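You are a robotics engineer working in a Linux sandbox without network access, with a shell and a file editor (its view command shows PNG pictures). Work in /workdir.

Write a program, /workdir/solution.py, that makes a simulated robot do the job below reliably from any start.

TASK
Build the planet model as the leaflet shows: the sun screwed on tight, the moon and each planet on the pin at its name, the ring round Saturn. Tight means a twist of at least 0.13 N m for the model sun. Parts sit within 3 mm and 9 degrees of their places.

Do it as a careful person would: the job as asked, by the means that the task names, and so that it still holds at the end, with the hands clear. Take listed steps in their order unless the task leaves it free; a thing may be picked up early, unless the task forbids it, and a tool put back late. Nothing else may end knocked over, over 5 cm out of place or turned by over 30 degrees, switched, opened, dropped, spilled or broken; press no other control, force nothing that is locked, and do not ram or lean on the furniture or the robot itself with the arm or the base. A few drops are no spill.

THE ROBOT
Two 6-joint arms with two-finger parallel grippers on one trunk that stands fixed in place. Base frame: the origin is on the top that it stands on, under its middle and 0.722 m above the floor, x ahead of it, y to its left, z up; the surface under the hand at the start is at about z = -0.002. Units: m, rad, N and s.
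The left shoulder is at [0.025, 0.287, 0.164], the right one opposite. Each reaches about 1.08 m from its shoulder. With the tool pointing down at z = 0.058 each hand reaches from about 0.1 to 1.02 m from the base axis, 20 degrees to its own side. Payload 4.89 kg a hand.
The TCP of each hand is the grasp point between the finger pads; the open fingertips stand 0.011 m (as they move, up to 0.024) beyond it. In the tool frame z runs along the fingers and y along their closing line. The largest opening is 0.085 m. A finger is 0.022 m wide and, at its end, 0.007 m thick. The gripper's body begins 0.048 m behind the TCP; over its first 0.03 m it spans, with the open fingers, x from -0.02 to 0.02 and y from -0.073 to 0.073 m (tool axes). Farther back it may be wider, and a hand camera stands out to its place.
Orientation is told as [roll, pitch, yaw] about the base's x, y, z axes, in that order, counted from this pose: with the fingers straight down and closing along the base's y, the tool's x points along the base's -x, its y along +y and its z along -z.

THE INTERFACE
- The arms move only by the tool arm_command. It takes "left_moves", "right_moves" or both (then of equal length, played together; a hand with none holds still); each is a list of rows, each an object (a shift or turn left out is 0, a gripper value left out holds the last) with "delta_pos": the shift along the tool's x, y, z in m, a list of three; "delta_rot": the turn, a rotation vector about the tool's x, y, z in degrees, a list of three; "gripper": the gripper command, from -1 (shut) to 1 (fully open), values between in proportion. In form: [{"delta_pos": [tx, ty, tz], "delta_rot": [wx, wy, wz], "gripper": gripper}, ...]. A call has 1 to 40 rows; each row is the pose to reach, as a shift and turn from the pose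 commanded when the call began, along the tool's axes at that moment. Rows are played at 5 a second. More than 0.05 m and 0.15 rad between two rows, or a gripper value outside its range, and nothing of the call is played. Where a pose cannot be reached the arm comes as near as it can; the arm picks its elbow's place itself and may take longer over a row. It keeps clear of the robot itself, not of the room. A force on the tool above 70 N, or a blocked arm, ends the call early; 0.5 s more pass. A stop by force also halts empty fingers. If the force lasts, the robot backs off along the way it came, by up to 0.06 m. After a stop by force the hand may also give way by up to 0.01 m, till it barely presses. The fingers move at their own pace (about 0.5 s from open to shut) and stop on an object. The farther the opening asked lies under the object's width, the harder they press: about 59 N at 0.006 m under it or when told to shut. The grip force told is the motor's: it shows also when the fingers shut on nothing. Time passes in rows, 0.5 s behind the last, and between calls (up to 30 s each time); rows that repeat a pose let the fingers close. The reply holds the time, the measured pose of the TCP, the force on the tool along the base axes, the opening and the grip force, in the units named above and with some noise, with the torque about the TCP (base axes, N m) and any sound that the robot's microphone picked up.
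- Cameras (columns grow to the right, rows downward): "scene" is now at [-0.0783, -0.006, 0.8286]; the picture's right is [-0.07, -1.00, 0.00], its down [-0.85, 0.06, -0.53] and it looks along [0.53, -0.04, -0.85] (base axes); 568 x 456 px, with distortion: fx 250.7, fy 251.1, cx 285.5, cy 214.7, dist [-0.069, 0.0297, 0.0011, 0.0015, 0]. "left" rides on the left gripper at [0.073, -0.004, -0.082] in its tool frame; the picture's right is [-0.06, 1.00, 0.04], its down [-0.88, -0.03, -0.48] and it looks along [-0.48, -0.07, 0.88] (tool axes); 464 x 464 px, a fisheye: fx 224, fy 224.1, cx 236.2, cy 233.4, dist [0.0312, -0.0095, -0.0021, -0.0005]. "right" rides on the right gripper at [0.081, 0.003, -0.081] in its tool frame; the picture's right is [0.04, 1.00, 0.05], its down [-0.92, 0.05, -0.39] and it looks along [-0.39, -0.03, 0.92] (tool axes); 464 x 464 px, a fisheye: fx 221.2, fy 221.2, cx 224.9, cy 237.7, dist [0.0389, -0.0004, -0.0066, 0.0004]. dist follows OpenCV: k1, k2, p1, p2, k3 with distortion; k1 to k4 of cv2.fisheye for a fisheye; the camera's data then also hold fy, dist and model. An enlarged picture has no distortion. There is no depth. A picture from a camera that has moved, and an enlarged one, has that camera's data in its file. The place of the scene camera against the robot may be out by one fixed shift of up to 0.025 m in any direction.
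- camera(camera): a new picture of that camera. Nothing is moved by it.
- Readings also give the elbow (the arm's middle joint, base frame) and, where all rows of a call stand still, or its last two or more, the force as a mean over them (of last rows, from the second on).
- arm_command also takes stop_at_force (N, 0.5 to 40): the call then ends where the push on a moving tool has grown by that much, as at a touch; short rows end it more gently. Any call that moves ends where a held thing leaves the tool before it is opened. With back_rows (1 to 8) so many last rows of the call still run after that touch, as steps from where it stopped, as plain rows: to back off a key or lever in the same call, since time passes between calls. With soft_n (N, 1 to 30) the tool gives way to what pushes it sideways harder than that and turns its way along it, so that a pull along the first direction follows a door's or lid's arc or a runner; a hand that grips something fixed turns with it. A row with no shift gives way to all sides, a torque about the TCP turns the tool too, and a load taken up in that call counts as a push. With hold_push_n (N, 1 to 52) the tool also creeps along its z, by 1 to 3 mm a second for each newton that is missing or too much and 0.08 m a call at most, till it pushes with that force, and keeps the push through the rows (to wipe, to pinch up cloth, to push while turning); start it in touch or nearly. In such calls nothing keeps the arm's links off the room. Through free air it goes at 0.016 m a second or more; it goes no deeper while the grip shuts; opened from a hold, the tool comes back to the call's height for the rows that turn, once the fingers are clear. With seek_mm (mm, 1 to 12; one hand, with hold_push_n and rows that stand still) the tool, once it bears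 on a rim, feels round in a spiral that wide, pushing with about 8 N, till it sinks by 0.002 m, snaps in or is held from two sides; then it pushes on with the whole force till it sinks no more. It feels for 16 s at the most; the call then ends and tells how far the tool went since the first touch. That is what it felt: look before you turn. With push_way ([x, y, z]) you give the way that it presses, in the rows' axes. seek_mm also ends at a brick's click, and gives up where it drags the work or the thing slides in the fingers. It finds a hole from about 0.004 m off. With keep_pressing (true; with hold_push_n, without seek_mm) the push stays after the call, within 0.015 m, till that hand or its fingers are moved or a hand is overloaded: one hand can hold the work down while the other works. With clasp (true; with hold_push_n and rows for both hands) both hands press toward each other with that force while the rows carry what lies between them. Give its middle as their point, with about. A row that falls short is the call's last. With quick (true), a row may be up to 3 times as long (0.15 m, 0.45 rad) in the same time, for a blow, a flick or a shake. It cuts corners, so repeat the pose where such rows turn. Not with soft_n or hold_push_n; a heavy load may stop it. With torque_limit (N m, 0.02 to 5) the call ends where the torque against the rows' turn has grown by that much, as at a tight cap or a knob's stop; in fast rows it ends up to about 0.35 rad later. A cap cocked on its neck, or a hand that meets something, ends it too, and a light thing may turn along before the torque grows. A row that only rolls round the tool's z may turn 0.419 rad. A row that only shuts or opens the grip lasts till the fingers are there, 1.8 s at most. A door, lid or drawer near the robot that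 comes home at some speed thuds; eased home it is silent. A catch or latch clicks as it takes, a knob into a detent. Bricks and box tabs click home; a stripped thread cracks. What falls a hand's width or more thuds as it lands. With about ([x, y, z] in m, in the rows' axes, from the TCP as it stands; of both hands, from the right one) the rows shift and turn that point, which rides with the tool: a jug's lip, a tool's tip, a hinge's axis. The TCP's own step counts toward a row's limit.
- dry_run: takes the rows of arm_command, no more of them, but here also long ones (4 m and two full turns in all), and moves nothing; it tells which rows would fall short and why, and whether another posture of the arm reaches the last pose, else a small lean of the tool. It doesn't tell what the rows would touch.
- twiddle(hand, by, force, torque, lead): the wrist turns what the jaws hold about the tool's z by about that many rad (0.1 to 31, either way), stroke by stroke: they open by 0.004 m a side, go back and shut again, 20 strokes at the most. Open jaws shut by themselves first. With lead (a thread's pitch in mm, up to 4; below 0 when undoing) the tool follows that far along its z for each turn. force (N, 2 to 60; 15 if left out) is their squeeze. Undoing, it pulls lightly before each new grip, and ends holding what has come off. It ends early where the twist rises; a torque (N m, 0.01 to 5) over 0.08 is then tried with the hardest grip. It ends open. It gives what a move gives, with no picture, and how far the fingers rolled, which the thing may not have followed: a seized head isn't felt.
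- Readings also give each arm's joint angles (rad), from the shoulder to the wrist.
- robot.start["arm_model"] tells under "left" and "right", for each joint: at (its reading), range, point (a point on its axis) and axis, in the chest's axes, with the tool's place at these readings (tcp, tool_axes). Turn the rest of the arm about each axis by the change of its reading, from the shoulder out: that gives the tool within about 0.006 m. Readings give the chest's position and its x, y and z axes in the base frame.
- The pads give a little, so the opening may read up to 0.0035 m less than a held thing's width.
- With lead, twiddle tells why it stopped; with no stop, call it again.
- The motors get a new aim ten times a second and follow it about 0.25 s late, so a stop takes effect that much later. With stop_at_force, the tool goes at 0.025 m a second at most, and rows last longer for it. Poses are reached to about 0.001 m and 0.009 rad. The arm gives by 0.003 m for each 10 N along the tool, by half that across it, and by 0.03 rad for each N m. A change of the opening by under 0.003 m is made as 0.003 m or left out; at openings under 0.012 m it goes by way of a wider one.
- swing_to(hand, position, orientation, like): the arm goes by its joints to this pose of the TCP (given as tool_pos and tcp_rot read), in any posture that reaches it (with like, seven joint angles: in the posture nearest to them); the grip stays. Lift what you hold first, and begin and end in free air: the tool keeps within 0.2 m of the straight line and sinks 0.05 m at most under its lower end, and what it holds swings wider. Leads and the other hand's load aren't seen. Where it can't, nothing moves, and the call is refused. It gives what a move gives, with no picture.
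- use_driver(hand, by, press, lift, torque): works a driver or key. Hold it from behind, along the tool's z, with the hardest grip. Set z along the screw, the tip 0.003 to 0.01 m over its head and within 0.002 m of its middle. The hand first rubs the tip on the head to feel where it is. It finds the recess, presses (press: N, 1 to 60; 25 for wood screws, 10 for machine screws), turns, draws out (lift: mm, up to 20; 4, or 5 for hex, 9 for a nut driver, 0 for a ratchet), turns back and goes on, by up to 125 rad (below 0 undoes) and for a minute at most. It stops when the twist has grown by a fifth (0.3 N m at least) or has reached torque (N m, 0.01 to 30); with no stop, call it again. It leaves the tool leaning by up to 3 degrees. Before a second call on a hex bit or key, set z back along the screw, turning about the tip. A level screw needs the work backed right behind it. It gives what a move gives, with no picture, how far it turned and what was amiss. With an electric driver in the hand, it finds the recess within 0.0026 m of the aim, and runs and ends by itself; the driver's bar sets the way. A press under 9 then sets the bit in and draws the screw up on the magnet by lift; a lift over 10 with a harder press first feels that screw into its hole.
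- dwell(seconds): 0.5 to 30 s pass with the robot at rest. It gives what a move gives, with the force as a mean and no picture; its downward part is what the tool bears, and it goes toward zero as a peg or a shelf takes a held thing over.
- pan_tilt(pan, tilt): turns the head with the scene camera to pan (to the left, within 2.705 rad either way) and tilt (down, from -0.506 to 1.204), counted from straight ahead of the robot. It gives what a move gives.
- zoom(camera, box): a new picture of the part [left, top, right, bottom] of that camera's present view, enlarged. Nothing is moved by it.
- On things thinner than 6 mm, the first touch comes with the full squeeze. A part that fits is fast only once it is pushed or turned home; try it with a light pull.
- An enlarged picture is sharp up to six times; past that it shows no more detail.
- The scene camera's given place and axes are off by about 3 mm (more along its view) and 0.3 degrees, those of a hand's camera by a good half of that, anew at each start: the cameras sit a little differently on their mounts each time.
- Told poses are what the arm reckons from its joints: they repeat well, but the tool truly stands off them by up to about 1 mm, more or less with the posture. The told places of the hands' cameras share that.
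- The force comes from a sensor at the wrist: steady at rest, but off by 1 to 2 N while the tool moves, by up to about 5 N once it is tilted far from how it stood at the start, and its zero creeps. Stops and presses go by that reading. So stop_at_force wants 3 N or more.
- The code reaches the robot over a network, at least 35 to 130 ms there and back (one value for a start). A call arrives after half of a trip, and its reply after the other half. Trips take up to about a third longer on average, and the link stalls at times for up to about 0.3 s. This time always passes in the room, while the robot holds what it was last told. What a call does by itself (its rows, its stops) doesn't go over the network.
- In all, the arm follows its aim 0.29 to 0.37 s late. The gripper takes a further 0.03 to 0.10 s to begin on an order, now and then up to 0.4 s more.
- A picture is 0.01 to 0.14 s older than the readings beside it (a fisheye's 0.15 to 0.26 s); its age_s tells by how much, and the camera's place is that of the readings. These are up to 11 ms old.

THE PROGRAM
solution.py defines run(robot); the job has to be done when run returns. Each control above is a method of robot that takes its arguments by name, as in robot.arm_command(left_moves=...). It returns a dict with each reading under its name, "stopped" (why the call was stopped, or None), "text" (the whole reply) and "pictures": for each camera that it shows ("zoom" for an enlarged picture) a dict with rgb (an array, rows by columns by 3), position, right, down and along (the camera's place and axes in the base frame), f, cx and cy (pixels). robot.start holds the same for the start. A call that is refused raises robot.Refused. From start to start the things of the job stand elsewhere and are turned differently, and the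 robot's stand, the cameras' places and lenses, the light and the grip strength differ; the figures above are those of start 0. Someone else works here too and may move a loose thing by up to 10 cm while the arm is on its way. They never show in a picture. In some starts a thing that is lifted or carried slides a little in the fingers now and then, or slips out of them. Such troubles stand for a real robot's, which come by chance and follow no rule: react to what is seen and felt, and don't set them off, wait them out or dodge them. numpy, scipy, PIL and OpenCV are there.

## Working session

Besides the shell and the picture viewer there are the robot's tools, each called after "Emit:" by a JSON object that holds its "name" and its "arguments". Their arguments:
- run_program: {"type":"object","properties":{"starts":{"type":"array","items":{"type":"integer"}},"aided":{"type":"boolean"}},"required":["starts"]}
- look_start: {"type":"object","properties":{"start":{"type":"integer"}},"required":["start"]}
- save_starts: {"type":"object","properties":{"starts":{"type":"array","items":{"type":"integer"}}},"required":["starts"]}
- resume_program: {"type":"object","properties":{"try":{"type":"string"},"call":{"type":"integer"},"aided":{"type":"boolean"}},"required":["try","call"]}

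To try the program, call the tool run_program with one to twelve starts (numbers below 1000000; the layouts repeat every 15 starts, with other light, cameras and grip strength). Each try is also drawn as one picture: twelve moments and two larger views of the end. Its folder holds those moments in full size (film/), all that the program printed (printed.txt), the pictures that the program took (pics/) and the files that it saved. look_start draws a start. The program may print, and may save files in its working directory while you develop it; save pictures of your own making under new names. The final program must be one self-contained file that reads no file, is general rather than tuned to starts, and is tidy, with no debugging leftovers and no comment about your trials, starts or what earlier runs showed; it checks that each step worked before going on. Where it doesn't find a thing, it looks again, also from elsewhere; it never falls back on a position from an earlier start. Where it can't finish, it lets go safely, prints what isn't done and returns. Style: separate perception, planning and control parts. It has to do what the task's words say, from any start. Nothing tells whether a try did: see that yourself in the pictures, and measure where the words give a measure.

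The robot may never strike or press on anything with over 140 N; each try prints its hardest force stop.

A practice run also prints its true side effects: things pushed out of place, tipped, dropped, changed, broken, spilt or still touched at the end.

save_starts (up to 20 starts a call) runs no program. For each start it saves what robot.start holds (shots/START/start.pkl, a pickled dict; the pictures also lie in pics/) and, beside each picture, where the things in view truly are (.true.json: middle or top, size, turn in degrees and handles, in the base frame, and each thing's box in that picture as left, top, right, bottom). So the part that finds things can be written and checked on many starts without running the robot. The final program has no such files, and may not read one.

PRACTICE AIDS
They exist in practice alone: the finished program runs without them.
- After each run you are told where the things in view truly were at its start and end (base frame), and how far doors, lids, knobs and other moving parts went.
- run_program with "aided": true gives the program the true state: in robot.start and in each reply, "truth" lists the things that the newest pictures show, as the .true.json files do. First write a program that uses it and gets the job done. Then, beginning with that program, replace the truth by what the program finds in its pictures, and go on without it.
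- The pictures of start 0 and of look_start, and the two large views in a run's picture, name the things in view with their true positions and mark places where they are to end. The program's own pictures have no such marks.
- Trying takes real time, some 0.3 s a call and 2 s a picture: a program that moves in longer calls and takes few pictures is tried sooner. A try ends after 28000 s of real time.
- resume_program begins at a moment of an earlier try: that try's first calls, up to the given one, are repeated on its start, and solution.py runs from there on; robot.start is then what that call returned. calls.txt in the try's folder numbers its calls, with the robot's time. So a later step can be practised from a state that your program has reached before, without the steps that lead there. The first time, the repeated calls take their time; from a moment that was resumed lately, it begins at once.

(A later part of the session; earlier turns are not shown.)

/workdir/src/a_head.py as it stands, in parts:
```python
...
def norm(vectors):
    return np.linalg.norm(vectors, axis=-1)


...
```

```bash
cd /workdir; L=runs/042_start88/log.txt; awk '/> advance the rod of Saturn/{c++} c==1' $L | grep -v dwell | head -42 | cut -c1-190; echo ....; awk '/> insert Saturn/{c++} c==1' $L | grep -v dwell | head -28 | cut -c1-190; echo ....;  awk '/> insert the ring/{c++} c==1' $L | grep -v dwell | head -70 | cut -c1-190
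```

```text
> advance the rod of Saturn
  > grip the rod of Saturn
    = grasp  the rod of Saturn -> Pose([563.0, -246.5, 85.1],-1.18,0) (0.1s)
    #373 719.6 arm_c 11 [562.9, -245.8, 134.7] F [0.2, -0.6, -0.2] w 23.0 T -0.02
    #374 720.5 arm_c 1 [563.0, -245.5, 134.9] F [0.3, -0.3, -0.3] w 23.0 T -0.02
    > sight_part the rod of Saturn
      = find_near (v75) the rod of Saturn 0.008 0 -> Seen([563.1, -246.4, 70.6],[0.0, 0.002, 1.0],0.91) (0.2s)
    < sight_part [0.2, 0.1, 0.0]
    #377 725.0 arm_c 11 stop=7.0 [563.7, -246.8, 84.8] F [0.1, -0.8, -0.6] w 23.0 T -0.01
    > squeeze the rod of Saturn
      #378 726.3 arm_c 1 [563.6, -246.9, 85.2] F [0.2, -0.8, -0.6] w 11.9 T -0.02
         HELD long rod [0.1, -0.8, 38.2] 0
      #379 727.4 arm_c 1 [563.6, -246.9, 85.1] F [0.3, -1.0, -0.7] w 11.9 T -0.01
  #380 729.1 arm_c 5 [563.4, -246.8, 103.2] F [-0.2, -0.3, -0.6] w 11.9 T -0.03
  > insert the rod of Saturn Pose([342.4, -41.0, 86.7],-1.18,0)
    #381 734.6 arm_c 24 [343.2, -40.3, 136.2] F [0.1, -0.1, -0.3] w 11.9 T -0.01
    > sight_hold
         TRUTH long rod [0.343, -0.04, 0.098] tilt 0 yaw -53.0 [0.056, 0.14]
      = find_held v76 the rod of Saturn -> Seen([343.1, -39.9, 122.3],[-0.001, 0.003, 1.0],0.86) (0.2s)
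    > sight_base the rod of Saturn
      = track_base (v77) Base([426.9, -53.2, 22.6],139.73,0.9982) -> Base([427.6, -52.8, 22.6],139.46,0.9982) (0.2s)
    #386 738.7 arm_c 3 [343.1, -40.4, 105.4] F [-0.4, -0.9, -0.4] w 11.9 T -0.02
    #387 743.4 arm_c 19 stop=7.0 [343.2, -40.5, 86.9] F [-0.7, 0.1, 0.1] w 11.9 T -0.01 stopped in row 19 FORCE
  #388 746.0 arm_c 10 hold=21.0 [343.5, -40.7, 86.9] F [-4.5, 4.0, 22.5] w 11.9 T 0.01
  > let_go the rod of Saturn
    #389 747.6 arm_c 1 [343.5, -40.7, 86.8] F [-0.6, 0.1, -0.1] w 23.0 T -0.01
       TRUTH long rod [0.343, -0.04, 0.049] tilt 0 yaw -53.0 [0.007, 0.091]
       TRUTH long rod [0.42, 0.005, 0.049] tilt 0 yaw 1.0 [0.007, 0.091]
    #390 749.0 arm_c 4 [343.3, -40.0, 127.8] F [-0.4, -0.7, -0.3] w 23.0 T -0.03
  > check_seat the rod of Saturn
    > sight_base the rod of Saturn
      = track_base (v78) Base([427.6, -52.8, 22.6],139.46,0.9982) -> Base([427.7, -52.9, 22.6],139.48,0.9982) (0.3s)
    > sight_part the rod of Saturn
      = find_near (v79) the rod of Saturn 0.008 0 -> Seen([343.3, -40.0, 72.5],[0.001, 0.002, 1.0],0.91) (0.2s)
    < sight_part [0.2, -0.4, 0.0]
> advance the rod of Uranus
  > grip the rod of Uranus
    = grasp  the rod of Uranus -> Pose([601.0, -278.8, 58.3],-0.92,0) (0.1s)
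    #395 755.6 arm_c 14 [600.1, -279.3, 107.5] F [-0.3, -0.6, -0.4] w 23.0 T -0.01
    #396 756.5 arm_c 1 [600.1, -279.2, 107.4] F [-0.3, -0.7, -0.5] w 23.0 T -0.01
    > sight_part the rod of Uranus
      = find_near (v80) the rod of Uranus 0.008 0 -> Seen([601.2, -278.6, 43.8],[0.002, 0.001, 1.0],0.92) (0.2s)
....
  > insert Saturn Pose([342.2, -40.7, 111.7],0.14,0)
    #470 878.7 arm_c 26 [343.3, -39.7, 162.4] F [-0.5, -0.3, -0.7] w 43.2 T -0.01
    > sight_hold
         TRUTH model saturn [0.343, -0.04, 0.15] tilt 0 yaw 140.0 [0.132, 0.168]
      = find_held v96 Saturn -> Seen([343.6, -39.6, 150.1],[-0.0, -0.0, 1.0],0.90) (0.2s)
    > sight_base Saturn
      = track_base (v97) Base([427.0, -53.5, 22.6],139.75,0.9982) -> Base([427.8, -53.0, 22.6],139.54,0.9982) (0.3s)
    #475 883.1 arm_c 4 [342.7, -39.9, 125.0] F [-0.7, -1.0, -0.6] w 43.2 T 0.0
    #476 886.6 arm_c 14 stop=7.0 [343.3, -39.8, 112.2] F [-0.2, -0.6, 1.2] w 43.2 T 0.0 stopped in row 14 FORCE
       TRUTH long rod [0.343, -0.04, 0.049] tilt 0 yaw -53.0 [0.007, 0.091]
  #477 889.3 arm_c 10 hold=21.0 [343.8, -40.5, 111.5] F [-2.0, 0.9, 19.8] w 43.2 T -0.02
     TRUTH long rod [0.344, -0.041, 0.048] tilt 0 yaw -53.0 [0.006, 0.09]
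  > let_go Saturn
    #478 891.2 arm_c 1 [343.7, -40.4, 111.9] F [-0.7, -0.2, 0.3] w 55.1 T 0.0
       TRUTH long rod [0.343, -0.041, 0.049] tilt 0 yaw -53.0 [0.007, 0.091]
       TRUTH long rod [0.421, 0.004, 0.049] tilt 0 yaw 1.0 [0.007, 0.091]
       TRUTH model saturn [0.343, -0.041, 0.1] tilt 0 yaw 140.0 [0.082, 0.118]
    #479 892.7 arm_c 4 [343.0, -39.5, 152.8] F [-0.4, -0.7, -0.1] w 55.1 T -0.02
  > check_seat Saturn
    > sight_base Saturn
      = track_base (v98) Base([427.8, -53.0, 22.6],139.54,0.9982) -> Base([427.4, -53.4, 22.6],139.89,0.9982) (0.3s)
    > sight_part Saturn
      = find_near (v99) Saturn 0.008 0 -> Seen([343.7, -40.1, 99.4],[0.003, 0.0, 1.0],0.88) (0.1s)
    < sight_part [0.5, -0.2, 0.0]
> advance Uranus
  > grip Uranus
    = grasp  Uranus -> Pose([603.2, -176.0, 37.7],-0.79,0) (0.3s)
    #484 899.2 arm_c 14 [603.0, -177.1, 87.2] F [-0.1, -0.8, -0.6] w 55.1 T 0.0
....
  > insert the ring Pose([343.7, -39.8, 113.4],-0.52,0)
    #609 1122.8 arm_c 16 [344.6, -39.6, 164.1] F [-0.2, 0.2, -0.3] w 57.2 T -0.02
    > sight_hold
         TRUTH planet ring [0.344, -0.039, 0.149] tilt 1 yaw 130.0 [0.147, 0.152]
      = find_held v132 the ring -> Seen([344.4, -39.1, 150.1],[-0.005, 0.003, 1.0],0.93) (0.2s)
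    > sight_base the ring
      = track_base (v133) Base([428.0, -53.0, 22.6],139.34,0.9982) -> Base([428.0, -53.5, 22.6],139.54,0.9982) (0.2s)
    #614 1126.8 arm_c 3 [343.6, -40.2, 131.0] F [-0.4, -0.3, 0.1] w 57.2 T 0.0
    #615 1131.3 arm_c 18 stop=7.0 [344.3, -41.4, 113.8] F [-0.3, 0.3, 0.5] w 57.2 T -0.01 stopped in row 18 FORCE
       HELD model saturn [0.5, 0.1, 14.8] 1
       TRUTH planet ring [0.344, -0.041, 0.099] tilt 1 yaw 130.0 [0.097, 0.101]
  #616 1134.0 arm_c 10 hold=21.0 [344.4, -41.5, 113.7] F [-1.8, 1.8, 21.5] w 57.2 T -0.01
     TRUTH planet ring [0.344, -0.041, 0.099] tilt 0 yaw 130.0 [0.097, 0.101]
  > let_go the ring
    #617 1135.5 arm_c 1 [344.4, -41.4, 113.7] F [-0.5, -0.1, -0.3] w 68.8 T -0.01
       TRUTH long rod [0.345, -0.039, 0.049] tilt 3 yaw -54.0 [0.007, 0.091]
       TRUTH model saturn [0.347, -0.037, 0.099] tilt 3 yaw 139.0 [0.08, 0.119]
       TRUTH planet ring [0.347, -0.036, 0.101] tilt 2 yaw 129.0 [0.098, 0.105]
       TRUTH planet model base [0.429, -0.054, 0.025] tilt 0 yaw 140.0 [0.002, 0.049]
    #618 1137.0 arm_c 4 [343.3, -41.1, 155.0] F [-0.5, -0.1, -0.4] w 68.8 T -0.02
       TRUTH long rod [0.345, -0.04, 0.049] tilt 3 yaw -54.0 [0.007, 0.091]
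       TRUTH long rod [0.421, 0.004, 0.049] tilt 0 yaw 1.0 [0.007, 0.091]
       TRUTH model saturn [0.346, -0.037, 0.1] tilt 3 yaw 139.0 [0.081, 0.119]
       TRUTH planet ring [0.346, -0.037, 0.099] tilt 3 yaw 129.0 [0.096, 0.103]
  > check_seat the ring
    > sight_base the ring
      = track_base (v134) Base([428.0, -53.5, 22.6],139.54,0.9982) -> Base([427.9, -53.6, 22.6],139.52,0.9982) (0.2s)
    > sight_part the ring
      = find_near (v135) the ring 0.008 0 -> Seen([346.8, -36.5, 99.4],[0.003, 0.008, 1.0],0.80) (0.1s)
    < sight_part [3.4, 3.9, 0.0]
    TROUBLE the ring does not sit in its place
  TROUBLE the ring does not sit in its place
> free_hand the ring
  > let_go the ring
    #624 1141.6 arm_c 1 [343.3, -41.1, 155.4] F [-0.3, -0.4, -0.5] w 68.8 T -0.02
    #625 1143.1 arm_c 4 [344.0, -41.1, 205.3] F [-0.9, -0.4, 0.3] w 68.8 T -0.04
#626 1144.2 arm_c 1 [344.0, -41.1, 205.4] F [-0.7, -0.4, 0.2] w 85.3 T -0.03
> inspect
  > sight_model
    #627 1147.3 arm_c 12 [427.6, -53.6, 222.0] F [-0.8, -0.1, -0.1] w 85.3 T -0.03
    #630 1156.1 arm_c 34 [428.0, -53.9, 223.3] F [-0.8, -0.3, 0.1] w 85.3 T -0.02
    #633 1160.7 arm_c 14 [427.9, -53.7, 222.8] F [-0.4, -0.5, -0.1] w 85.3 T -0.01
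    = track_base (v136,v137,v138) Base([427.9, -53.6, 22.6],139.52,0.9982) -> Base([427.7, -53.5, 22.6],139.54,0.9982) (0.8s)
  < sight_model (v136,v137,v138)
  > seems_seated (v136,v137,v138) sun
    = find_near (v136,v137,v138) sun 0.003 0.002 -> Seen([521.3, -133.3, 65.2],[0.0, 0.0, 1.0],0.97) (0.2s)
  < seems_seated True
  > seems_seated (v136,v137,v138) Mercury
    = find_near (v136,v137,v138) Mercury 0.003 0.002 -> Seen([514.3, -67.8, 48.1],[0.0, 0.0, 1.0],0.89) (0.2s)
  < seems_seated True
  > seems_seated (v136,v137,v138) Venus
    = find_near (v136,v137,v138) Venus 0.003 0.002 -> Seen([437.1, -124.7, 51.7],[0.0, 0.0, 1.0],0.97) (0.2s)
  < seems_seated True
  > seems_seated (v136,v137,v138) Earth
    = find_near (v136,v137,v138) Earth 0.003 0.002 -> Seen([462.9, -44.3, 52.3],[0.0, 0.0, 1.0],0.86) (0.2s)
  < seems_seated True
  > seems_seated (v136,v137,v138) moon
    = find_near (v136,v137,v138) moon 0.003 0.002 -> Seen([465.9, 3.1, 46.4],[0.0, 0.0, 1.0],0.96) (0.2s)
  < seems_seated True
  > seems_seated (v136,v137,v138) Mars
    = find_near (v136,v137,v138) Mars 0.003 0.002 -> Seen([396.2, -86.3, 50.0],[0.0, 0.0, 1.0],0.93) (0.2s)
  < seems_seated True
  > seems_seated (v136,v137,v138) Jupiter
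    = find_near (v136,v137,v138) Jupiter 0.003 0.002 -> Seen([420.8, 3.8, 103.8],[0.0, 0.0, 1.0],0.94) (0.1s)
  < seems_seated True
  > seems_seated (v136,v137,v138) Saturn
    = find_near (v136,v137,v138) Saturn 0.003 0.002 -> Seen([345.9, -37.3, 100.4],[0.001, -0.001, 1.0],0.78) (0.5s)
  < seems_seated False
  > seems_seated (v136,v137,v138) the rod of Saturn
    = find_near (v136,v137,v138) the rod of Saturn 0.003 0.002 -> None (0.0s)
```

```bash
cd /workdir; grep -E "TRUTH (long|short) rod \[[^]]*0\.0[345][0-9]?\] tilt [2-8] " runs/0[12]*/log.txt runs/03[0-4]*/log.txt runs/042*/log.txt | awk -F: '{print $1}' | uniq -c; ls runs/0[12]*/log.txt runs/03[0-4]*/log.txt | wc -l
cat > solution.py <<'EOF'
def run(robot):
    def show(tag, r):
        print(tag, r['time'], r['left_tool_pos'], r['left_gripper_width'], r['left_gripper_force'], r['left_contact_force'], r['stopped'], [(t['name'][-4:], t['centre'], t.get('tilt')) for t in r['truth'] if abs(t['centre'][0] - 0.345) < 0.01 and abs(t['centre'][1] + 0.04) < 0.01])
    show('s', robot.start)
    for w in (0.0684,):
        show(w, robot.arm_command(left_moves=[{"gripper": 2 * w / 0.085 - 1}]))
    show('d', robot.dwell(seconds=2))
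EOF
```

```text
      1 runs/016_start4/log.txt
      1 runs/017_start33/log.txt
      1 runs/017_start36/log.txt
     12 runs/019_start39/log.txt
      1 runs/021_start31/log.txt
      2 runs/021_start44/log.txt
      1 runs/021_start49/log.txt
      2 runs/023_start31/log.txt
      1 runs/028_start71/log.txt
      1 runs/034_start77/log.txt
      2 runs/042_start88/log.txt
60
```

Emit:
{"name": "resume_program", "arguments": {"try": "042_start88", "call": 616, "aided": true}}

```text
start 88: the program ran to its end; ended at 1138 s after 2 calls; force stops 0; side effects: none; picture: runs/043_start88/film.png
truly, at the start (base frame, m): model mercury middle [0.189, 0.176, 0.017], turned -118.0 degrees; model venus middle [0.318, 0.151, 0.021], turned 175.0 degrees; model earth middle [0.645, -0.212, 0.022], turned 0.0 degrees; model moon middle [0.645, -0.127, 0.016], turned -87.0 degrees; model mars middle [0.733, -0.201, 0.019], turned 112.0 degrees; long rod middle [0.563, -0.247, 0.047], turned -53.0 degrees; model jupiter middle [0.273, 0.19, 0.031], turned -34.0 degrees; long rod middle [0.213, 0.05, 0.047], turned 0.0 degrees; model saturn middle [0.687, -0.162, 0.027], turned 140.0 degrees; planet ring middle [0.258, 0.118, 0.012], turned 130.0 degrees; short rod middle [0.175, 0.083, 0.033], turned -172.0 degrees; model uranus middle [0.603, -0.176, 0.023], turned -133.0 degrees; short rod middle [0.601, -0.279, 0.033], turned 73.0 degrees; model neptune middle [0.223, 0.232, 0.023], turned -101.0 degrees; model sun middle [0.672, -0.267, 0.027], turned -142.0 degrees; planet model base middle [0.427, -0.052, 0.025], turned 140.0 degrees
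truly, at the end (base frame, m): model mercury middle [0.514, -0.068, 0.048], turned -156.0 degrees; model venus middle [0.437, -0.125, 0.051], turned 175.0 degrees; model earth middle [0.463, -0.044, 0.052], turned 130.0 degrees; model moon middle [0.466, 0.003, 0.047], turned -126.0 degrees; model mars middle [0.396, -0.086, 0.05], turned 112.0 degrees; long rod middle [0.345, -0.04, 0.049], turned -54.0 degrees; model jupiter middle [0.421, 0.004, 0.104], turned -34.0 degrees; long rod middle [0.421, 0.004, 0.049], turned 1.0 degrees; model saturn middle [0.346, -0.037, 0.1], turned 139.0 degrees; planet ring middle [0.346, -0.037, 0.099], turned 129.0 degrees; short rod middle [0.303, 0.014, 0.035], turned -172.0 degrees; model uranus middle [0.373, 0.052, 0.069], turned -132.0 degrees; short rod middle [0.373, 0.052, 0.035], turned 73.0 degrees; model neptune middle [0.303, 0.015, 0.069], turned -102.0 degrees; model sun middle [0.521, -0.133, 0.065], turned -142.0 degrees; planet model base middle [0.429, -0.054, 0.025], turned 140.0 degrees
s 1134.0 [0.3443, -0.0414, 0.1139] 0.0572 64.1 [-1.8, 1.8, 21.5] None [(' rod', [0.344, -0.041, 0.049], 0), ('turn', [0.344, -0.041, 0.099], 0), ('ring', [0.344, -0.041, 0.099], 0)]
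0.0684 1135.5 [0.3443, -0.0413, 0.1138] 0.0688 0.0 [-0.6, 0.1, -0.6] None [(' rod', [0.345, -0.039, 0.049], 3), ('turn', [0.347, -0.037, 0.099], 3), ('ring', [0.347, -0.036, 0.101], 2)]
d 1138.0 [0.3443, -0.0413, 0.1139] 0.0688 0.0 [-0.4, 0.0, -0.6] None [(' rod', [0.345, -0.04, 0.049], 3), ('turn', [0.346, -0.037, 0.1], 3), ('ring', [0.346, -0.037, 0.099], 3)]
```

```bash
cd /workdir; for r in 016_start4 017_start33 017_start36 021_start31 021_start44 021_start49 023_start31 028_start71 034_start77; do echo "== $r"; grep -B5 -A3 -m1 -E "TRUTH (long|short) rod \[[^]]*0\.0[345][0-9]?\] tilt [2-8] " runs/$r/log.txt | cut -c1-140 | grep -E "rod \[|#|> "; done
cat > solution.py <<'EOF'
def run(robot):
    def show(tag, r):
        print(tag, r['time'], r['left_tool_pos'], r['left_gripper_width'], r['left_gripper_force'], r['left_contact_force'], r['stopped'], [(t['name'][-4:], t['centre'], t.get('tilt')) for t in r['truth'] if abs(t['centre'][0] - 0.345) < 0.01 and abs(t['centre'][1] + 0.04) < 0.01])
    show('d', robot.dwell(seconds=0.5))
    for w in (0.0575, 0.0684, 0.0565, 0, 0.0684, 0.0565, 0, 0.0684):
        show(w, robot.arm_command(left_moves=[{"gripper": 2 * w / 0.085 - 1}]))
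EOF
```

```text
== 016_start4
       TRUTH long rod [0.303, -0.057, 0.068] tilt 0 yaw -133.0 [0.028, 0.109]
    #267 490.1 arm_c 18 stop=7.0 [303.8, -57.1, 100.4] F [0.2, 0.4, 0.9] w 11.2 T -0.01 stopped in row 8 FORCE
       TRUTH long rod [0.376, -0.014, 0.05] tilt 0 yaw -61.0 [0.009, 0.09]
       TRUTH long rod [0.303, -0.057, 0.064] tilt 0 yaw -133.0 [0.023, 0.105]
    #268 498.4 arm_c 5 hold=14 seek=3 [301.7, -55.1, 85.5] F [0.3, 0.9, 0.2] w 11.2 T -0.01 the left tool went since the first touch: [-0.00
       TRUTH long rod [0.301, -0.056, 0.05] tilt 2 yaw -130.0 [0.009, 0.091]
    #269 500.5 arm_c 7 hold=14 [302.0, -55.6, 85.5] F [-1.9, 3.4, 12.6] w 11.2 T -0.03
       TRUTH short rod [0.174, 0.033, 0.035] tilt 0 yaw 15.0 [0.007, 0.062]
== 017_start33
    #350 794.8 arm_c 3 [350.9, -67.6, 126.3] F [0.0, -0.6, 0.2] w 41.6 T 0.04
    #351 798.1 arm_c 17 stop=7.0 [352.1, -67.8, 117.6] F [-0.9, -0.7, 2.2] w 41.6 T 0.0 stopped in row 12 FORCE
    #352 815.9 arm_c 5 hold=14 seek=3 [350.7, -69.8, 117.3] F [0.4, -0.6, 10.6] w 41.6 T 0.01 the left tool went since the first touch: [-0.
       TRUTH long rod [0.351, -0.068, 0.048] tilt 2 yaw -134.0 [0.008, 0.089]
    #353 818.4 arm_c 7 hold=14 [350.5, -69.8, 117.2] F [0.4, -0.7, 14.7] w 41.6 T 0.01
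    > let_go Saturn
      #354 820.7 arm_c 1 [350.4, -69.6, 117.6] F [0.2, -0.7, 0.8] w 53.6 T 0.01
== 017_start36
    #370 794.0 arm_c 4 [386.4, -5.8, 94.3] F [-0.1, -0.3, 0.1] w 28.3 T 0.0
    #371 797.6 arm_c 12 stop=7.0 [387.3, -6.5, 83.3] F [-0.6, 0.0, 1.7] w 28.3 T -0.01 stopped in row 12 FORCE
       TRUTH short rod [0.387, -0.007, 0.037] tilt 2 yaw 115.0 [0.01, 0.063]
    #372 799.9 arm_c 7 hold=14 [387.1, -6.7, 82.8] F [-1.8, 1.2, 15.0] w 28.3 T -0.02
       TRUTH short rod [0.387, -0.007, 0.036] tilt 1 yaw 115.0 [0.01, 0.063]
== 021_start31
  > grip Venus
    = grasp  Venus -> Pose([531.9, -46.3, 26.4],2.16,54) (0.9s)
    #1145 2420.6 arm_c 39 [531.4, -46.1, 75.8] F [2.3, 1.8, -2.8] w 85.1 T -0.27 hardest press of base, trunk or arm so far: 80 N stops so f
       TRUTH long rod [0.436, -0.074, 0.045] tilt 2 yaw 98.0 [0.004, 0.087]
    #1146 2421.9 arm_c 1 [531.3, -46.1, 75.8] F [2.6, 1.2, -3.0] w 35.3 T -0.25 hardest press of base, trunk or arm so far: 80 N stops so fa
    > sight_part Venus
      #1147 2423.0 dwell [531.3, -46.1, 75.8] F [2.7, 1.2, -2.7] w 35.3 T -0.26 hardest press of base, trunk or arm so far: 80 N stops so fa
== 021_start44
    #607 1239.7 arm_c 4 [349.3, -96.9, 117.3] F [-0.1, -0.4, -0.3] w 40.5 T 0.04
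    #608 1243.7 arm_c 14 stop=7.0 [350.2, -98.4, 104.0] F [-0.1, -0.6, 1.9] w 40.5 T 0.03 stopped in row 14 FORCE
       TRUTH long rod [0.351, -0.098, 0.044] tilt 1 yaw -71.0 [0.003, 0.085]
  #609 1246.5 arm_c 10 hold=21.0 [350.9, -99.1, 103.3] F [-0.8, -1.6, 20.5] w 40.5 T 0.05
     TRUTH long rod [0.352, -0.098, 0.044] tilt 2 yaw -72.0 [0.003, 0.084]
  > let_go Saturn
    #610 1248.5 arm_c 1 [350.9, -99.1, 103.7] F [0.2, 0.1, 0.7] w 54.0 T 0.05
       TRUTH long rod [0.35, -0.097, 0.044] tilt 0 yaw -72.0 [0.004, 0.085]
== 021_start49
    #382 715.6 arm_c 4 [372.8, -12.2, 125.8] F [0.8, 0.2, 0.5] w 43.7 T -0.01
    #383 719.2 arm_c 14 stop=7.0 [374.8, -12.2, 112.5] F [0.3, 0.3, 2.3] w 43.7 T 0.0 stopped in row 14 FORCE
       TRUTH long rod [0.374, -0.013, 0.049] tilt 1 yaw -132.0 [0.009, 0.09]
  #384 721.9 arm_c 10 hold=21.0 [376.4, -13.2, 111.5] F [2.3, 0.7, 20.3] w 43.7 T 0.0
     TRUTH long rod [0.297, -0.056, 0.05] tilt 0 yaw -61.0 [0.009, 0.09]
     TRUTH long rod [0.374, -0.013, 0.049] tilt 3 yaw -132.0 [0.008, 0.09]
  > let_go Jupiter
    #385 723.9 arm_c 1 [376.6, -13.0, 112.0] F [0.5, 0.5, 0.6] w 56.4 T -0.01
== 023_start31
      #1512 3475.7 dwell [434.3, -68.1, 160.3] F [0.9, -0.3, -0.1] w 43.7 T -0.01
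      = track_base (v336) Base([434.2, -125.6, 19.0],133.47,0.9804) -> Base([434.1, -125.4, 19.0],133.57,0.9804) (0.2s)
    #1514 3477.5 arm_c 4 [432.8, -68.2, 122.5] F [0.6, 0.2, -0.5] w 43.7 T 0.01
    #1515 3479.5 arm_c 14 stop=7.0 [433.0, -68.7, 119.5] F [0.7, 0.2, 1.6] w 43.7 T -0.01 stopped in row 7 FORCE
    #1516 3482.2 arm_c 10 hold=15.0 [434.0, -69.3, 119.2] F [1.2, -0.7, 15.1] w 43.7 T -0.01
       TRUTH long rod [0.435, -0.068, 0.045] tilt 2 yaw 97.0 [0.003, 0.086]
    #1517 3483.7 arm_c 4 [433.0, -68.4, 126.5] F [0.1, -0.1, -1.3] w 43.7 T -0.04
       TRUTH long rod [0.434, -0.068, 0.045] tilt 0 yaw 97.0 [0.004, 0.087]
    #1518 3484.6 arm_c 1 [433.9, -67.8, 123.3] F [0.5, -0.5, -0.7] w 43.7 T 0.0
== 028_start71
    #352 650.0 arm_c 4 [372.6, -86.3, 118.6] F [0.3, -0.4, -0.2] w 40.5 T 0.02
    #353 653.8 arm_c 14 stop=7.0 [373.8, -87.1, 105.1] F [0.2, -0.2, 1.1] w 40.5 T 0.02 stopped in row 14 FORCE
       TRUTH long rod [0.374, -0.087, 0.046] tilt 1 yaw -39.0 [0.007, 0.085]
  #354 656.5 arm_c 10 hold=21.0 [374.3, -87.1, 104.4] F [-1.6, 0.5, 20.5] w 40.5 T 0.01
     TRUTH long rod [0.374, -0.087, 0.045] tilt 2 yaw -39.0 [0.006, 0.085]
  > let_go Saturn
    #355 658.4 arm_c 1 [374.2, -87.1, 104.9] F [-0.3, -0.2, -0.4] w 51.7 T 0.01
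       TRUTH long rod [0.373, -0.086, 0.046] tilt 0 yaw -39.0 [0.007, 0.085]
== 034_start77
      = track_base (v173) Base([487.4, -159.2, 24.5],129.05,0.9855) -> Base([487.7, -159.2, 24.5],128.90,0.9855) (0.1s)
    #757 1447.5 arm_c 4 [378.2, -70.1, 96.7] F [0.8, -0.4, 0.3] w 28.4 T 0.01
    #758 1451.2 arm_c 14 stop=7.0 [378.2, -70.8, 84.3] F [0.5, -1.0, 1.7] w 28.4 T 0.0 stopped in row 14 FORCE
  #759 1453.8 arm_c 10 hold=21.0 [380.0, -72.2, 82.9] F [0.2, -0.8, 21.0] w 28.4 T 0.0
     TRUTH short rod [0.378, -0.072, 0.037] tilt 2 yaw 145.0 [0.008, 0.065]
  > let_go Neptune
    #760 1455.7 arm_c 1 [379.7, -72.1, 83.5] F [0.6, -0.8, 1.1] w 41.2 T 0.0
       TRUTH short rod [0.377, -0.071, 0.037] tilt 0 yaw 145.0 [0.009, 0.065]
```

Emit:
{"name": "resume_program", "arguments": {"try": "042_start88", "call": 616, "aided": true}}

```text
start 88: the program ran to its end; ended at 1146 s after 9 calls; force stops 0; side effects: sky ring is still touched; picture: runs/044_start88/film.png
truly, at the start (base frame, m): model mercury middle [0.189, 0.176, 0.017], turned -118.0 degrees; model venus middle [0.318, 0.151, 0.021], turned 175.0 degrees; model earth middle [0.645, -0.212, 0.022], turned 0.0 degrees; model moon middle [0.645, -0.127, 0.016], turned -87.0 degrees; model mars middle [0.733, -0.201, 0.019], turned 112.0 degrees; long rod middle [0.563, -0.247, 0.047], turned -53.0 degrees; model jupiter middle [0.273, 0.19, 0.031], turned -34.0 degrees; long rod middle [0.213, 0.05, 0.047], turned 0.0 degrees; model saturn middle [0.687, -0.162, 0.027], turned 140.0 degrees; planet ring middle [0.258, 0.118, 0.012], turned 130.0 degrees; short rod middle [0.175, 0.083, 0.033], turned -172.0 degrees; model uranus middle [0.603, -0.176, 0.023], turned -133.0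 degrees; short rod middle [0.601, -0.279, 0.033], turned 73.0 degrees; model neptune middle [0.223, 0.232, 0.023], turned -101.0 degrees; model sun middle [0.672, -0.267, 0.027], turned -142.0 degrees; planet model base middle [0.427, -0.052, 0.025], turned 140.0 degrees
truly, at the end (base frame, m): model mercury middle [0.514, -0.068, 0.048], turned -156.0 degrees; model venus middle [0.437, -0.125, 0.051], turned 175.0 degrees; model earth middle [0.463, -0.044, 0.052], turned 130.0 degrees; long rod middle [0.345, -0.039, 0.049], turned -54.0 degrees; model jupiter middle [0.421, 0.004, 0.104], turned -34.0 degrees; long rod middle [0.421, 0.004, 0.049], turned 1.0 degrees; model saturn middle [0.347, -0.037, 0.1], turned 138.0 degrees; planet ring middle [0.347, -0.036, 0.099], turned 128.0 degrees; model uranus middle [0.373, 0.052, 0.069], turned -132.0 degrees; short rod middle [0.373, 0.052, 0.035], turned 73.0 degrees; model neptune middle [0.303, 0.015, 0.069], turned -102.0 degrees; model sun middle [0.521, -0.133, 0.065], turned -142.0 degrees; planet model base middle [0.429, -0.054, 0.025], turned 140.0 degrees; green work board middle [0.443, -0.034, 0.005], turned 140.0 degrees; leaflet middle [0.222, -0.27, 0.126], turned 132.0 degrees
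d 1135.0 [0.3444, -0.0414, 0.1139] 0.0572 64.5 [-1.8, 1.9, 21.3] None [(' rod', [0.344, -0.041, 0.049], 0), ('turn', [0.344, -0.041, 0.099], 0), ('ring', [0.344, -0.041, 0.099], 0)]
0.0575 1137.0 [0.3444, -0.0412, 0.1137] 0.0576 0.1 [-0.2, 0.3, -0.1] None [(' rod', [0.343, -0.041, 0.049], 0), ('turn', [0.344, -0.041, 0.099], 0), ('ring', [0.344, -0.041, 0.099], 0)]
0.0684 1138.1 [0.3444, -0.0412, 0.1137] 0.0688 0.1 [0.0, 0.2, 0.1] None [(' rod', [0.343, -0.041, 0.049], 0), ('turn', [0.344, -0.041, 0.099], 0), ('ring', [0.344, -0.041, 0.099], 0)]
0.0565 1139.2 [0.3444, -0.0412, 0.1139] 0.0572 1.2 [-0.9, 0.0, 0.7] None [(' rod', [0.343, -0.041, 0.049], 0), ('turn', [0.344, -0.041, 0.099], 0), ('ring', [0.344, -0.041, 0.099], 0)]
0 1140.9 [0.3444, -0.0412, 0.1142] 0.0572 61.7 [-0.8, -0.2, 0.9] None [(' rod', [0.343, -0.041, 0.049], 0), ('turn', [0.344, -0.041, 0.099], 0), ('ring', [0.344, -0.041, 0.099], 0)]
0.0684 1142.0 [0.3444, -0.0412, 0.1141] 0.0688 0.1 [-0.9, 0.1, -0.1] None [(' rod', [0.343, -0.041, 0.049], 0), ('turn', [0.344, -0.041, 0.099], 0), ('ring', [0.344, -0.041, 0.099], 0)]
0.0565 1143.1 [0.3444, -0.0412, 0.1142] 0.0572 1.7 [-0.5, -0.1, -0.2] None [(' rod', [0.343, -0.041, 0.049], 0), ('turn', [0.344, -0.041, 0.099], 0), ('ring', [0.344, -0.041, 0.099], 0)]
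0 1144.8 [0.3444, -0.0412, 0.1144] 0.0572 63.0 [-0.6, -0.3, 0.5] None [(' rod', [0.343, -0.041, 0.049], 0), ('turn', [0.344, -0.041, 0.099], 0), ('ring', [0.344, -0.041, 0.099], 0)]
0.0684 1145.9 [0.3444, -0.0412, 0.1134] 0.0688 0.0 [-0.1, 0.2, -0.3] None [(' rod', [0.345, -0.039, 0.049], 3), ('turn', [0.347, -0.037, 0.1], 4), ('ring', [0.347, -0.036, 0.099], 4)]
```

```bash
cd /workdir; cat > solution.py <<'EOF'
import numpy as np
from scipy.spatial.transform import Rotation
def run(robot):
    S = dict(r=robot.start)
    def op(w): S['r'] = robot.arm_command(left_moves=[{"gripper": 2 * w / 0.085 - 1}]); return S['r']['left_gripper_force']
    def ring(): return [np.array(t['centre']) for t in S['r']['truth'] if t['name'] == 'planet ring'][0]
    def move(d):
        ax = Rotation.from_euler('xyz', S['r']['left_tcp_rot']).as_matrix() @ np.diag([-1., 1, -1])
        S['r'] = robot.arm_command(left_moves=[{"delta_pos": (d @ ax * k / 5).tolist()} for k in range(1, 6)])
    home = np.array(S['r']['left_tool_pos']); seat = ring()
    op(0.0575); op(0.0684)
    for name, seq in (('direct', (0.0565, 0, 0.0684)), ('eased', (0.0565, 0, 0.0575, 0.0684)), ('eased-1', (0.0565, 0, 0.0565, 0.0684)), ('light', (0.0545, 0.0684))):
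        out = []
        for k in range(14):
            f = max(op(w) for w in seq)
            off = np.linalg.norm((ring() - seat)[:2]); out.append(round(off * 1000))
            if off > 0.0025:
                move((ring() - S['r']['left_tool_pos']) * (1, 1, 0)); op(0.0565); op(0); move(home - S['r']['left_tool_pos']); op(0.0575); op(0.0684)
                out.append(('fixed', round(np.linalg.norm((ring() - seat)[:2]) * 1000)))
        print(name, f, out)
EOF
```

```text
(no output)
```

Emit:
{"name": "resume_program", "arguments": {"try": "042_start88", "call": 616, "aided": true}}

```text
start 88: the program ran to its end; ended at 1508 s after 280 calls; force stops 0; side effects: none; picture: runs/045_start88/film.png
truly, at the start (base frame, m): model mercury middle [0.189, 0.176, 0.017], turned -118.0 degrees; model venus middle [0.318, 0.151, 0.021], turned 175.0 degrees; model earth middle [0.645, -0.212, 0.022], turned 0.0 degrees; model moon middle [0.645, -0.127, 0.016], turned -87.0 degrees; model mars middle [0.733, -0.201, 0.019], turned 112.0 degrees; long rod middle [0.563, -0.247, 0.047], turned -53.0 degrees; model jupiter middle [0.273, 0.19, 0.031], turned -34.0 degrees; long rod middle [0.213, 0.05, 0.047], turned 0.0 degrees; model saturn middle [0.687, -0.162, 0.027], turned 140.0 degrees; planet ring middle [0.258, 0.118, 0.012], turned 130.0 degrees; short rod middle [0.175, 0.083, 0.033], turned -172.0 degrees; model uranus middle [0.603, -0.176, 0.023], turned -133.0 degrees; short rod middle [0.601, -0.279, 0.033], turned 73.0 degrees; model neptune middle [0.223, 0.232, 0.023], turned -101.0 degrees; model sun middle [0.672, -0.267, 0.027], turned -142.0 degrees; planet model base middle [0.427, -0.052, 0.025], turned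 140.0 degrees
truly, at the end (base frame, m): model mercury middle [0.507, -0.059, 0.048], turned -157.0 degrees; model venus middle [0.43, -0.114, 0.051], turned 174.0 degrees; model earth middle [0.457, -0.035, 0.052], turned 129.0 degrees; long rod middle [0.337, -0.033, 0.049], turned -66.0 degrees; model jupiter middle [0.424, 0.013, 0.104], turned -37.0 degrees; long rod middle [0.419, 0.014, 0.049], turned -2.0 degrees; model saturn middle [0.336, -0.038, 0.1], turned 154.0 degrees; planet ring middle [0.324, -0.066, 0.024], turned 135.0 degrees; model uranus middle [0.368, 0.064, 0.069], turned -113.0 degrees; short rod middle [0.368, 0.064, 0.035], turned 89.0 degrees; model neptune middle [0.297, 0.026, 0.069], turned -101.0 degrees; model sun middle [0.514, -0.124, 0.065], turned -143.0 degrees; planet model base middle [0.422, -0.044, 0.025], turned 139.0 degrees; green work board middle [0.443, -0.034, 0.005], turned 140.0 degrees; leaflet middle [0.222, -0.27, 0.126], turned 132.0 degrees
direct 62.8 [0, 0, 0, 0, 0, 1, 1, 1, 1, 1, 1, 1, 3, ('fixed', 0), 1]
eased 65.7 [1, 1, 1, 1, 1, 1, 1, 1, 1, 1, 1, 1, 1, 0]
eased-1 70.0 [1, 1, 0, 0, 1, 1, 1, 1, 6, ('fixed', 5), 0, 1, 1, 1, 1]
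light 0.1 [6, ('fixed', 6), 35, ('fixed', 39), 39, ('fixed', 25), 25, ('fixed', 28), 28, ('fixed', 27), 27, ('fixed', 30), 30, ('fixed', 29), 29, ('fixed', 29), 29, ('fixed', 31), 31, ('fixed', 31), 31, ('fixed', 28), 28, ('fixed', 28), 28, ('fixed', 30), 30, ('fixed', 32)]
```

```bash
cd /workdir; cat > solution.py <<'EOF'
import numpy as np
from scipy.spatial.transform import Rotation
def run(robot):
    S = dict(r=robot.start, last=None); log = open('log.txt', 'w')
    def get(n): return ([t for t in S['r']['truth'] if t['name'] == n] or [dict(centre=[0, 0, 0])])[0]
    def note(tag):
        r = S['r']
        print(tag, r['left_tool_pos'], r['left_gripper_width'], r['left_gripper_force'], r['left_contact_force'], *[(get(n)['centre'], get(n).get('tilt'), get(n).get('yaw')) for n in ('planet ring', 'model saturn')], get('model uranus')['centre'], r['stopped'] or '', file=log, flush=True)
    def op(w): S['r'] = robot.arm_command(left_moves=[{"gripper": 2 * w / 0.085 - 1}]); note(w); return S['r']['left_gripper_force']
    def ring(): return [np.array(t['centre']) for t in S['r']['truth'] if t['name'] == 'planet ring'][0]
    def move(d):
        ax = Rotation.from_euler('xyz', S['r']['left_tcp_rot']).as_matrix() @ np.diag([-1., 1, -1])
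        S['r'] = robot.arm_command(left_moves=[{"delta_pos": (d @ ax * k / 5).tolist()} for k in range(1, 6)]); note('move')
    home = np.array(S['r']['left_tool_pos']); seat = ring()
    op(0.0575); op(0.0684)
    for name, seq in (('direct', (0.0565, 0, 0.0684)), ('eased', (0.0565, 0, 0.0575, 0.0684)), ('eased-1', (0.0565, 0, 0.0565, 0.0684)), ('light', (0.0545, 0.0684))):
        out = []
        for k in range(14 if name != 'light' else 2):
            f = max(op(w) for w in seq)
            off = np.linalg.norm((ring() - seat)[:2]); out.append(round(off * 1000))
            if off > 0.0025:
                move((ring() - S['r']['left_tool_pos']) * (1, 1, 0)); op(0.0565); op(0); move(home - S['r']['left_tool_pos']); op(0.0575); op(0.0684)
                out.append(('fixed', round(np.linalg.norm((ring() - seat)[:2]) * 1000)))
        print(name, f, out)
EOF
```

```text
(no output)
```

Emit:
{"name": "resume_program", "arguments": {"try": "042_start88", "call": 616, "aided": true}}

```text
start 88: the program ran to its end; ended at 1391 s after 196 calls; force stops 0; side effects: none; picture: runs/046_start88/film.png
truly, at the start (base frame, m): model mercury middle [0.189, 0.176, 0.017], turned -118.0 degrees; model venus middle [0.318, 0.151, 0.021], turned 175.0 degrees; model earth middle [0.645, -0.212, 0.022], turned 0.0 degrees; model moon middle [0.645, -0.127, 0.016], turned -87.0 degrees; model mars middle [0.733, -0.201, 0.019], turned 112.0 degrees; long rod middle [0.563, -0.247, 0.047], turned -53.0 degrees; model jupiter middle [0.273, 0.19, 0.031], turned -34.0 degrees; long rod middle [0.213, 0.05, 0.047], turned 0.0 degrees; model saturn middle [0.687, -0.162, 0.027], turned 140.0 degrees; planet ring middle [0.258, 0.118, 0.012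], turned 130.0 degrees; short rod middle [0.175, 0.083, 0.033], turned -172.0 degrees; model uranus middle [0.603, -0.176, 0.023], turned -133.0 degrees; short rod middle [0.601, -0.279, 0.033], turned 73.0 degrees; model neptune middle [0.223, 0.232, 0.023], turned -101.0 degrees; model sun middle [0.672, -0.267, 0.027], turned -142.0 degrees; planet model base middle [0.427, -0.052, 0.025], turned 140.0 degrees
truly, at the end (base frame, m): model mercury middle [0.514, -0.068, 0.048], turned -156.0 degrees; model venus middle [0.437, -0.125, 0.051], turned 175.0 degrees; model earth middle [0.463, -0.044, 0.052], turned 130.0 degrees; long rod middle [0.343, -0.041, 0.049], turned -56.0 degrees; model jupiter middle [0.421, 0.004, 0.104], turned -34.0 degrees; long rod middle [0.421, 0.004, 0.049], turned 1.0 degrees; model saturn middle [0.343, -0.041, 0.099], turned 146.0 degrees; planet ring middle [0.344, -0.04, 0.099], turned 124.0 degrees; model uranus middle [0.373, 0.052, 0.069], turned -132.0 degrees; short rod middle [0.373, 0.052, 0.035], turned 73.0 degrees; model neptune middle [0.303, 0.015, 0.069], turned -102.0 degrees; model sun middle [0.521, -0.133, 0.065], turned -142.0 degrees; planet model base middle [0.429, -0.054, 0.025], turned 140.0 degrees; green work board middle [0.443, -0.034, 0.005], turned 140.0 degrees; leaflet middle [0.222, -0.27, 0.126], turned 132.0 degrees
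direct 70.1 [0, 0, 0, 0, 0, 1, 1, 1, 1, 1, 1, 1, 6, ('fixed', 1), 0]
eased 70.8 [1, 1, 1, 0, 0, 1, 0, 6, ('fixed', 1), 1, 1, 1, 1, 5, ('fixed', 1), 6, ('fixed', 1)]
eased-1 70.6 [1, 1, 1, 1, 0, 1, 1, 1, 1, 1, 1, 1, 1, 1]
light 20.3 [6, ('fixed', 1), 5, ('fixed', 1)]
```

```bash
cd /workdir; L=$(ls -d runs/046*)/log.txt; sed -n 36,50p $L | sed 's/0\.\([0-9]\{3\}\)/\1/g; s/, /,/g'; echo ...; tail -62 $L | sed 's/0\.\([0-9]\{3\}\)/\1/g; s/, /,/g' | sed -n '7,26p;42,58p'
```

```text
0565 [3449,-0415,1138] 0572 1.2 [-0.2,-0.5,0.1] ([343,-041,099],0,128.0) ([344,-041,099],0,139.0) [373,052,069] 
0 [345,-0416,114] 0572 61.3 [-0.5,-0.5,0.3] ([343,-041,099],0,128.0) ([344,-041,099],0,139.0) [373,052,069] 
0684 [345,-0416,1139] 0688 0.1 [-0.5,-0.4,-0.6] ([343,-0.04,099],0,128.0) ([344,-041,099],0,139.0) [373,052,069] 
0565 [345,-0416,1141] 0572 1.8 [-0.2,-0.1,-0.3] ([343,-041,099],0,128.0) ([344,-041,099],0,139.0) [373,052,069] 
0 [345,-0416,1143] 0572 62.1 [-0.3,-0.1,0.1] ([343,-041,099],0,128.0) ([344,-041,099],0,139.0) [373,052,069] 
0684 [3451,-0415,1135] 0688 0.1 [-0.6,-0.5,-0.3] ([345,-035,099],6,128.0) ([346,-034,0.1],6,139.0) [373,052,069] 
move [3436,-0344,1052] 0688 0.1 [-0.4,-0.5,-0.4] ([344,-037,099],3,128.0) ([345,-036,099],3,139.0) [373,052,069] 
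0565 [3437,-0345,1054] 0569 0.5 [-0.6,-0.4,-0.1] ([345,-035,099],3,128.0) ([345,-036,0.1],3,139.0) [373,052,069] 
0 [3437,-0345,1057] 0569 66.4 [-0.5,-0.3,-0.1] ([345,-035,099],3,128.0) ([345,-036,0.1],3,139.0) [373,052,069] 
move [3439,-0417,1132] 0569 66.5 [-0.2,0.1,-0.4] ([346,-043,106],3,128.0) ([344,-042,0.1],1,139.0) [373,052,069] 
0575 [3439,-0417,1131] 0572 0.0 [-0.5,0.0,-0.5] ([343,-041,099],0,127.0) ([343,-041,099],0,139.0) [373,052,069] 
0684 [3439,-0417,1131] 0691 0.0 [-0.4,-0.2,-0.5] ([343,-041,099],0,127.0) ([343,-041,099],0,139.0) [373,052,069] 
0565 [3439,-0417,1139] 0572 0.0 [-0.3,0.0,-0.5] ([343,-041,099],0,127.0) ([343,-041,099],0,139.0) [373,052,069] 
0 [3439,-0418,1141] 0569 70.1 [-0.7,0.4,1.9] ([344,-042,099],0,127.0) ([343,-041,099],0,139.0) [373,052,069] 
0684 [3441,-0419,1132] 0684 0.1 [-0.5,-0.4,0.1] ([344,-041,099],0,127.0) ([343,-041,099],0,139.0) [373,052,069] 
...
0565 [3445,-0415,1134] 0572 0.3 [-1.0,0.2,-0.7] ([344,-0.04,099],0,124.0) ([343,-041,099],0,143.0) [373,052,069] 
0 [3445,-0415,1136] 0565 70.2 [-0.7,0.3,-0.3] ([343,-041,099],0,124.0) ([343,-041,099],0,143.0) [373,052,069] 
0565 [3445,-0415,1136] 0572 0.1 [-0.7,-0.2,-0.4] ([344,-0.04,099],0,124.0) ([343,-041,099],0,143.0) [373,052,069] 
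0684 [3445,-0415,1136] 0691 0.1 [-0.7,0.0,-0.4] ([344,-041,099],0,124.0) ([343,-041,099],0,143.0) [373,052,069] 
0565 [3445,-0415,1136] 0572 0.1 [-0.5,0.2,-0.5] ([344,-0.04,099],0,124.0) ([343,-041,099],0,143.0) [373,052,069] 
0 [3445,-0415,1137] 0565 69.7 [-0.5,0.1,-0.6] ([343,-041,099],0,124.0) ([343,-041,099],0,143.0) [373,052,069] 
0565 [3445,-0415,1137] 0572 0.1 [-0.5,0.0,-0.8] ([343,-041,099],0,124.0) ([343,-041,099],0,143.0) [373,052,069] 
0684 [3445,-0415,1137] 0691 0.1 [-0.7,0.1,-0.7] ([343,-041,099],0,124.0) ([343,-041,099],0,143.0) [373,052,069] 
0565 [3445,-0415,1137] 0572 0.1 [-0.9,-0.3,-0.5] ([343,-041,099],0,124.0) ([343,-041,099],0,143.0) [373,052,069] 
0 [3445,-0413,114] 0565 70.3 [-1.2,-0.1,-0.4] ([343,-041,099],0,124.0) ([343,-041,099],0,143.0) [373,052,069] 
0565 [3445,-0413,114] 0572 0.1 [-1.0,-0.1,-0.3] ([343,-041,099],0,124.0) ([343,-041,099],0,143.0) [373,052,069] 
0684 [3445,-0413,114] 0691 0.1 [-1.1,-0.3,-0.6] ([343,-041,099],0,124.0) ([343,-041,099],0,143.0) [373,052,069] 
0565 [3445,-0413,1139] 0572 0.1 [-0.6,-0.4,-0.4] ([343,-041,099],0,124.0) ([343,-041,099],0,143.0) [373,052,069] 
0 [3446,-0414,1141] 0565 69.4 [-0.7,-0.6,-0.3] ([343,-041,099],0,124.0) ([343,-041,099],0,143.0) [373,052,069] 
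0565 [3445,-0414,114] 0565 0.0 [-0.6,-0.3,-0.8] ([343,-041,099],0,124.0) ([343,-041,099],0,144.0) [373,052,069] 
0684 [3446,-0414,114] 0684 0.1 [-0.6,-0.6,-0.7] ([343,-041,099],0,124.0) ([343,-041,099],0,144.0) [373,052,069] 
0565 [3446,-0413,1139] 0565 0.1 [-0.3,0.2,-0.9] ([343,-0.04,099],0,124.0) ([343,-041,099],0,144.0) [373,052,069] 
0 [3446,-0414,1142] 0565 69.4 [-0.4,0.1,-0.5] ([343,-041,099],0,124.0) ([343,-041,099],0,144.0) [373,052,069] 
0565 [3446,-0414,1141] 0569 0.1 [-0.8,-0.2,-0.5] ([343,-041,099],0,124.0) ([343,-041,099],0,145.0) [373,052,069] 
0684 [3446,-0414,1141] 0688 0.1 [-0.7,-0.2,-0.5] ([343,-041,099],0,124.0) ([343,-041,099],0,145.0) [373,052,069] 
0684 [3448,-0416,1141] 0691 0.1 [-0.6,0.0,-0.2] ([343,-041,099],0,124.0) ([343,-041,099],0,146.0) [373,052,069] 
0565 [3448,-0416,1141] 0572 0.1 [-1.3,-0.2,0.0] ([344,-041,099],0,124.0) ([343,-041,0.1],0,146.0) [373,052,069] 
0 [3448,-0417,1143] 0565 70.6 [-1.2,-0.2,0.0] ([343,-041,099],0,124.0) ([343,-041,099],0,146.0) [373,052,069] 
0565 [3448,-0417,1142] 0572 0.1 [-1.0,-0.5,-0.3] ([343,-041,099],0,124.0) ([343,-041,099],0,146.0) [373,052,069] 
0684 [3448,-0417,1142] 0691 0.0 [-1.1,-0.5,-0.3] ([343,-041,099],0,124.0) ([343,-041,099],0,146.0) [373,052,069] 
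0545 [3449,-0417,1145] 0565 21.2 [-0.6,-0.2,1.2] ([343,-041,099],0,124.0) ([343,-041,099],0,146.0) [373,052,069] 
0684 [3448,-0418,1136] 0688 0.1 [-0.5,0.1,0.0] ([0.34,-046,101],1,124.0) ([341,-046,099],4,146.0) [373,052,069] 
move [3402,-0456,1134] 0688 0.1 [-0.9,-0.3,-0.2] ([0.34,-046,099],4,124.0) ([341,-046,0.1],4,146.0) [373,052,069] 
0565 [3394,-0451,1137] 0569 0.1 [-1.0,0.0,-0.1] ([0.34,-046,099],4,124.0) ([341,-045,0.1],4,146.0) [373,052,069] 
0 [3394,-0451,1137] 0565 70.4 [-0.8,-0.1,0.0] ([0.34,-046,099],4,124.0) ([341,-045,0.1],4,146.0) [373,052,069] 
move [3445,-0417,1141] 0565 70.7 [-0.6,-0.2,0.2] ([345,-042,0.1],4,124.0) ([345,-042,0.1],4,146.0) [373,052,069] 
0575 [3445,-0416,1141] 058 0.0 [-0.7,-0.2,0.0] ([343,-041,099],0,124.0) ([344,-0.04,099],0,146.0) [373,052,069] 
0684 [3445,-0416,1141] 0691 0.1 [-0.6,-0.3,0.0] ([343,-041,099],0,124.0) ([344,-0.04,099],0,146.0) [373,052,069] 
0545 [3446,-0416,1143] 0565 20.3 [-0.9,0.3,2.1] ([343,-041,099],0,124.0) ([344,-041,099],0,146.0) [373,052,069] 
0684 [3446,-0416,1142] 0688 0.1 [-1.2,0.0,-0.2] ([346,-036,101],2,124.0) ([346,-036,099],3,146.0) [373,052,069] 
move [3457,-0366,1143] 0688 0.0 [-0.4,-0.5,-0.1] ([344,-0.04,099],0,124.0) ([343,-0.04,099],0,146.0) [373,052,069] 
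0565 [3457,-0366,1143] 0569 0.0 [-0.4,-0.3,-0.2] ([346,-037,099],3,124.0) ([345,-037,0.1],3,146.0) [373,052,069] 
```

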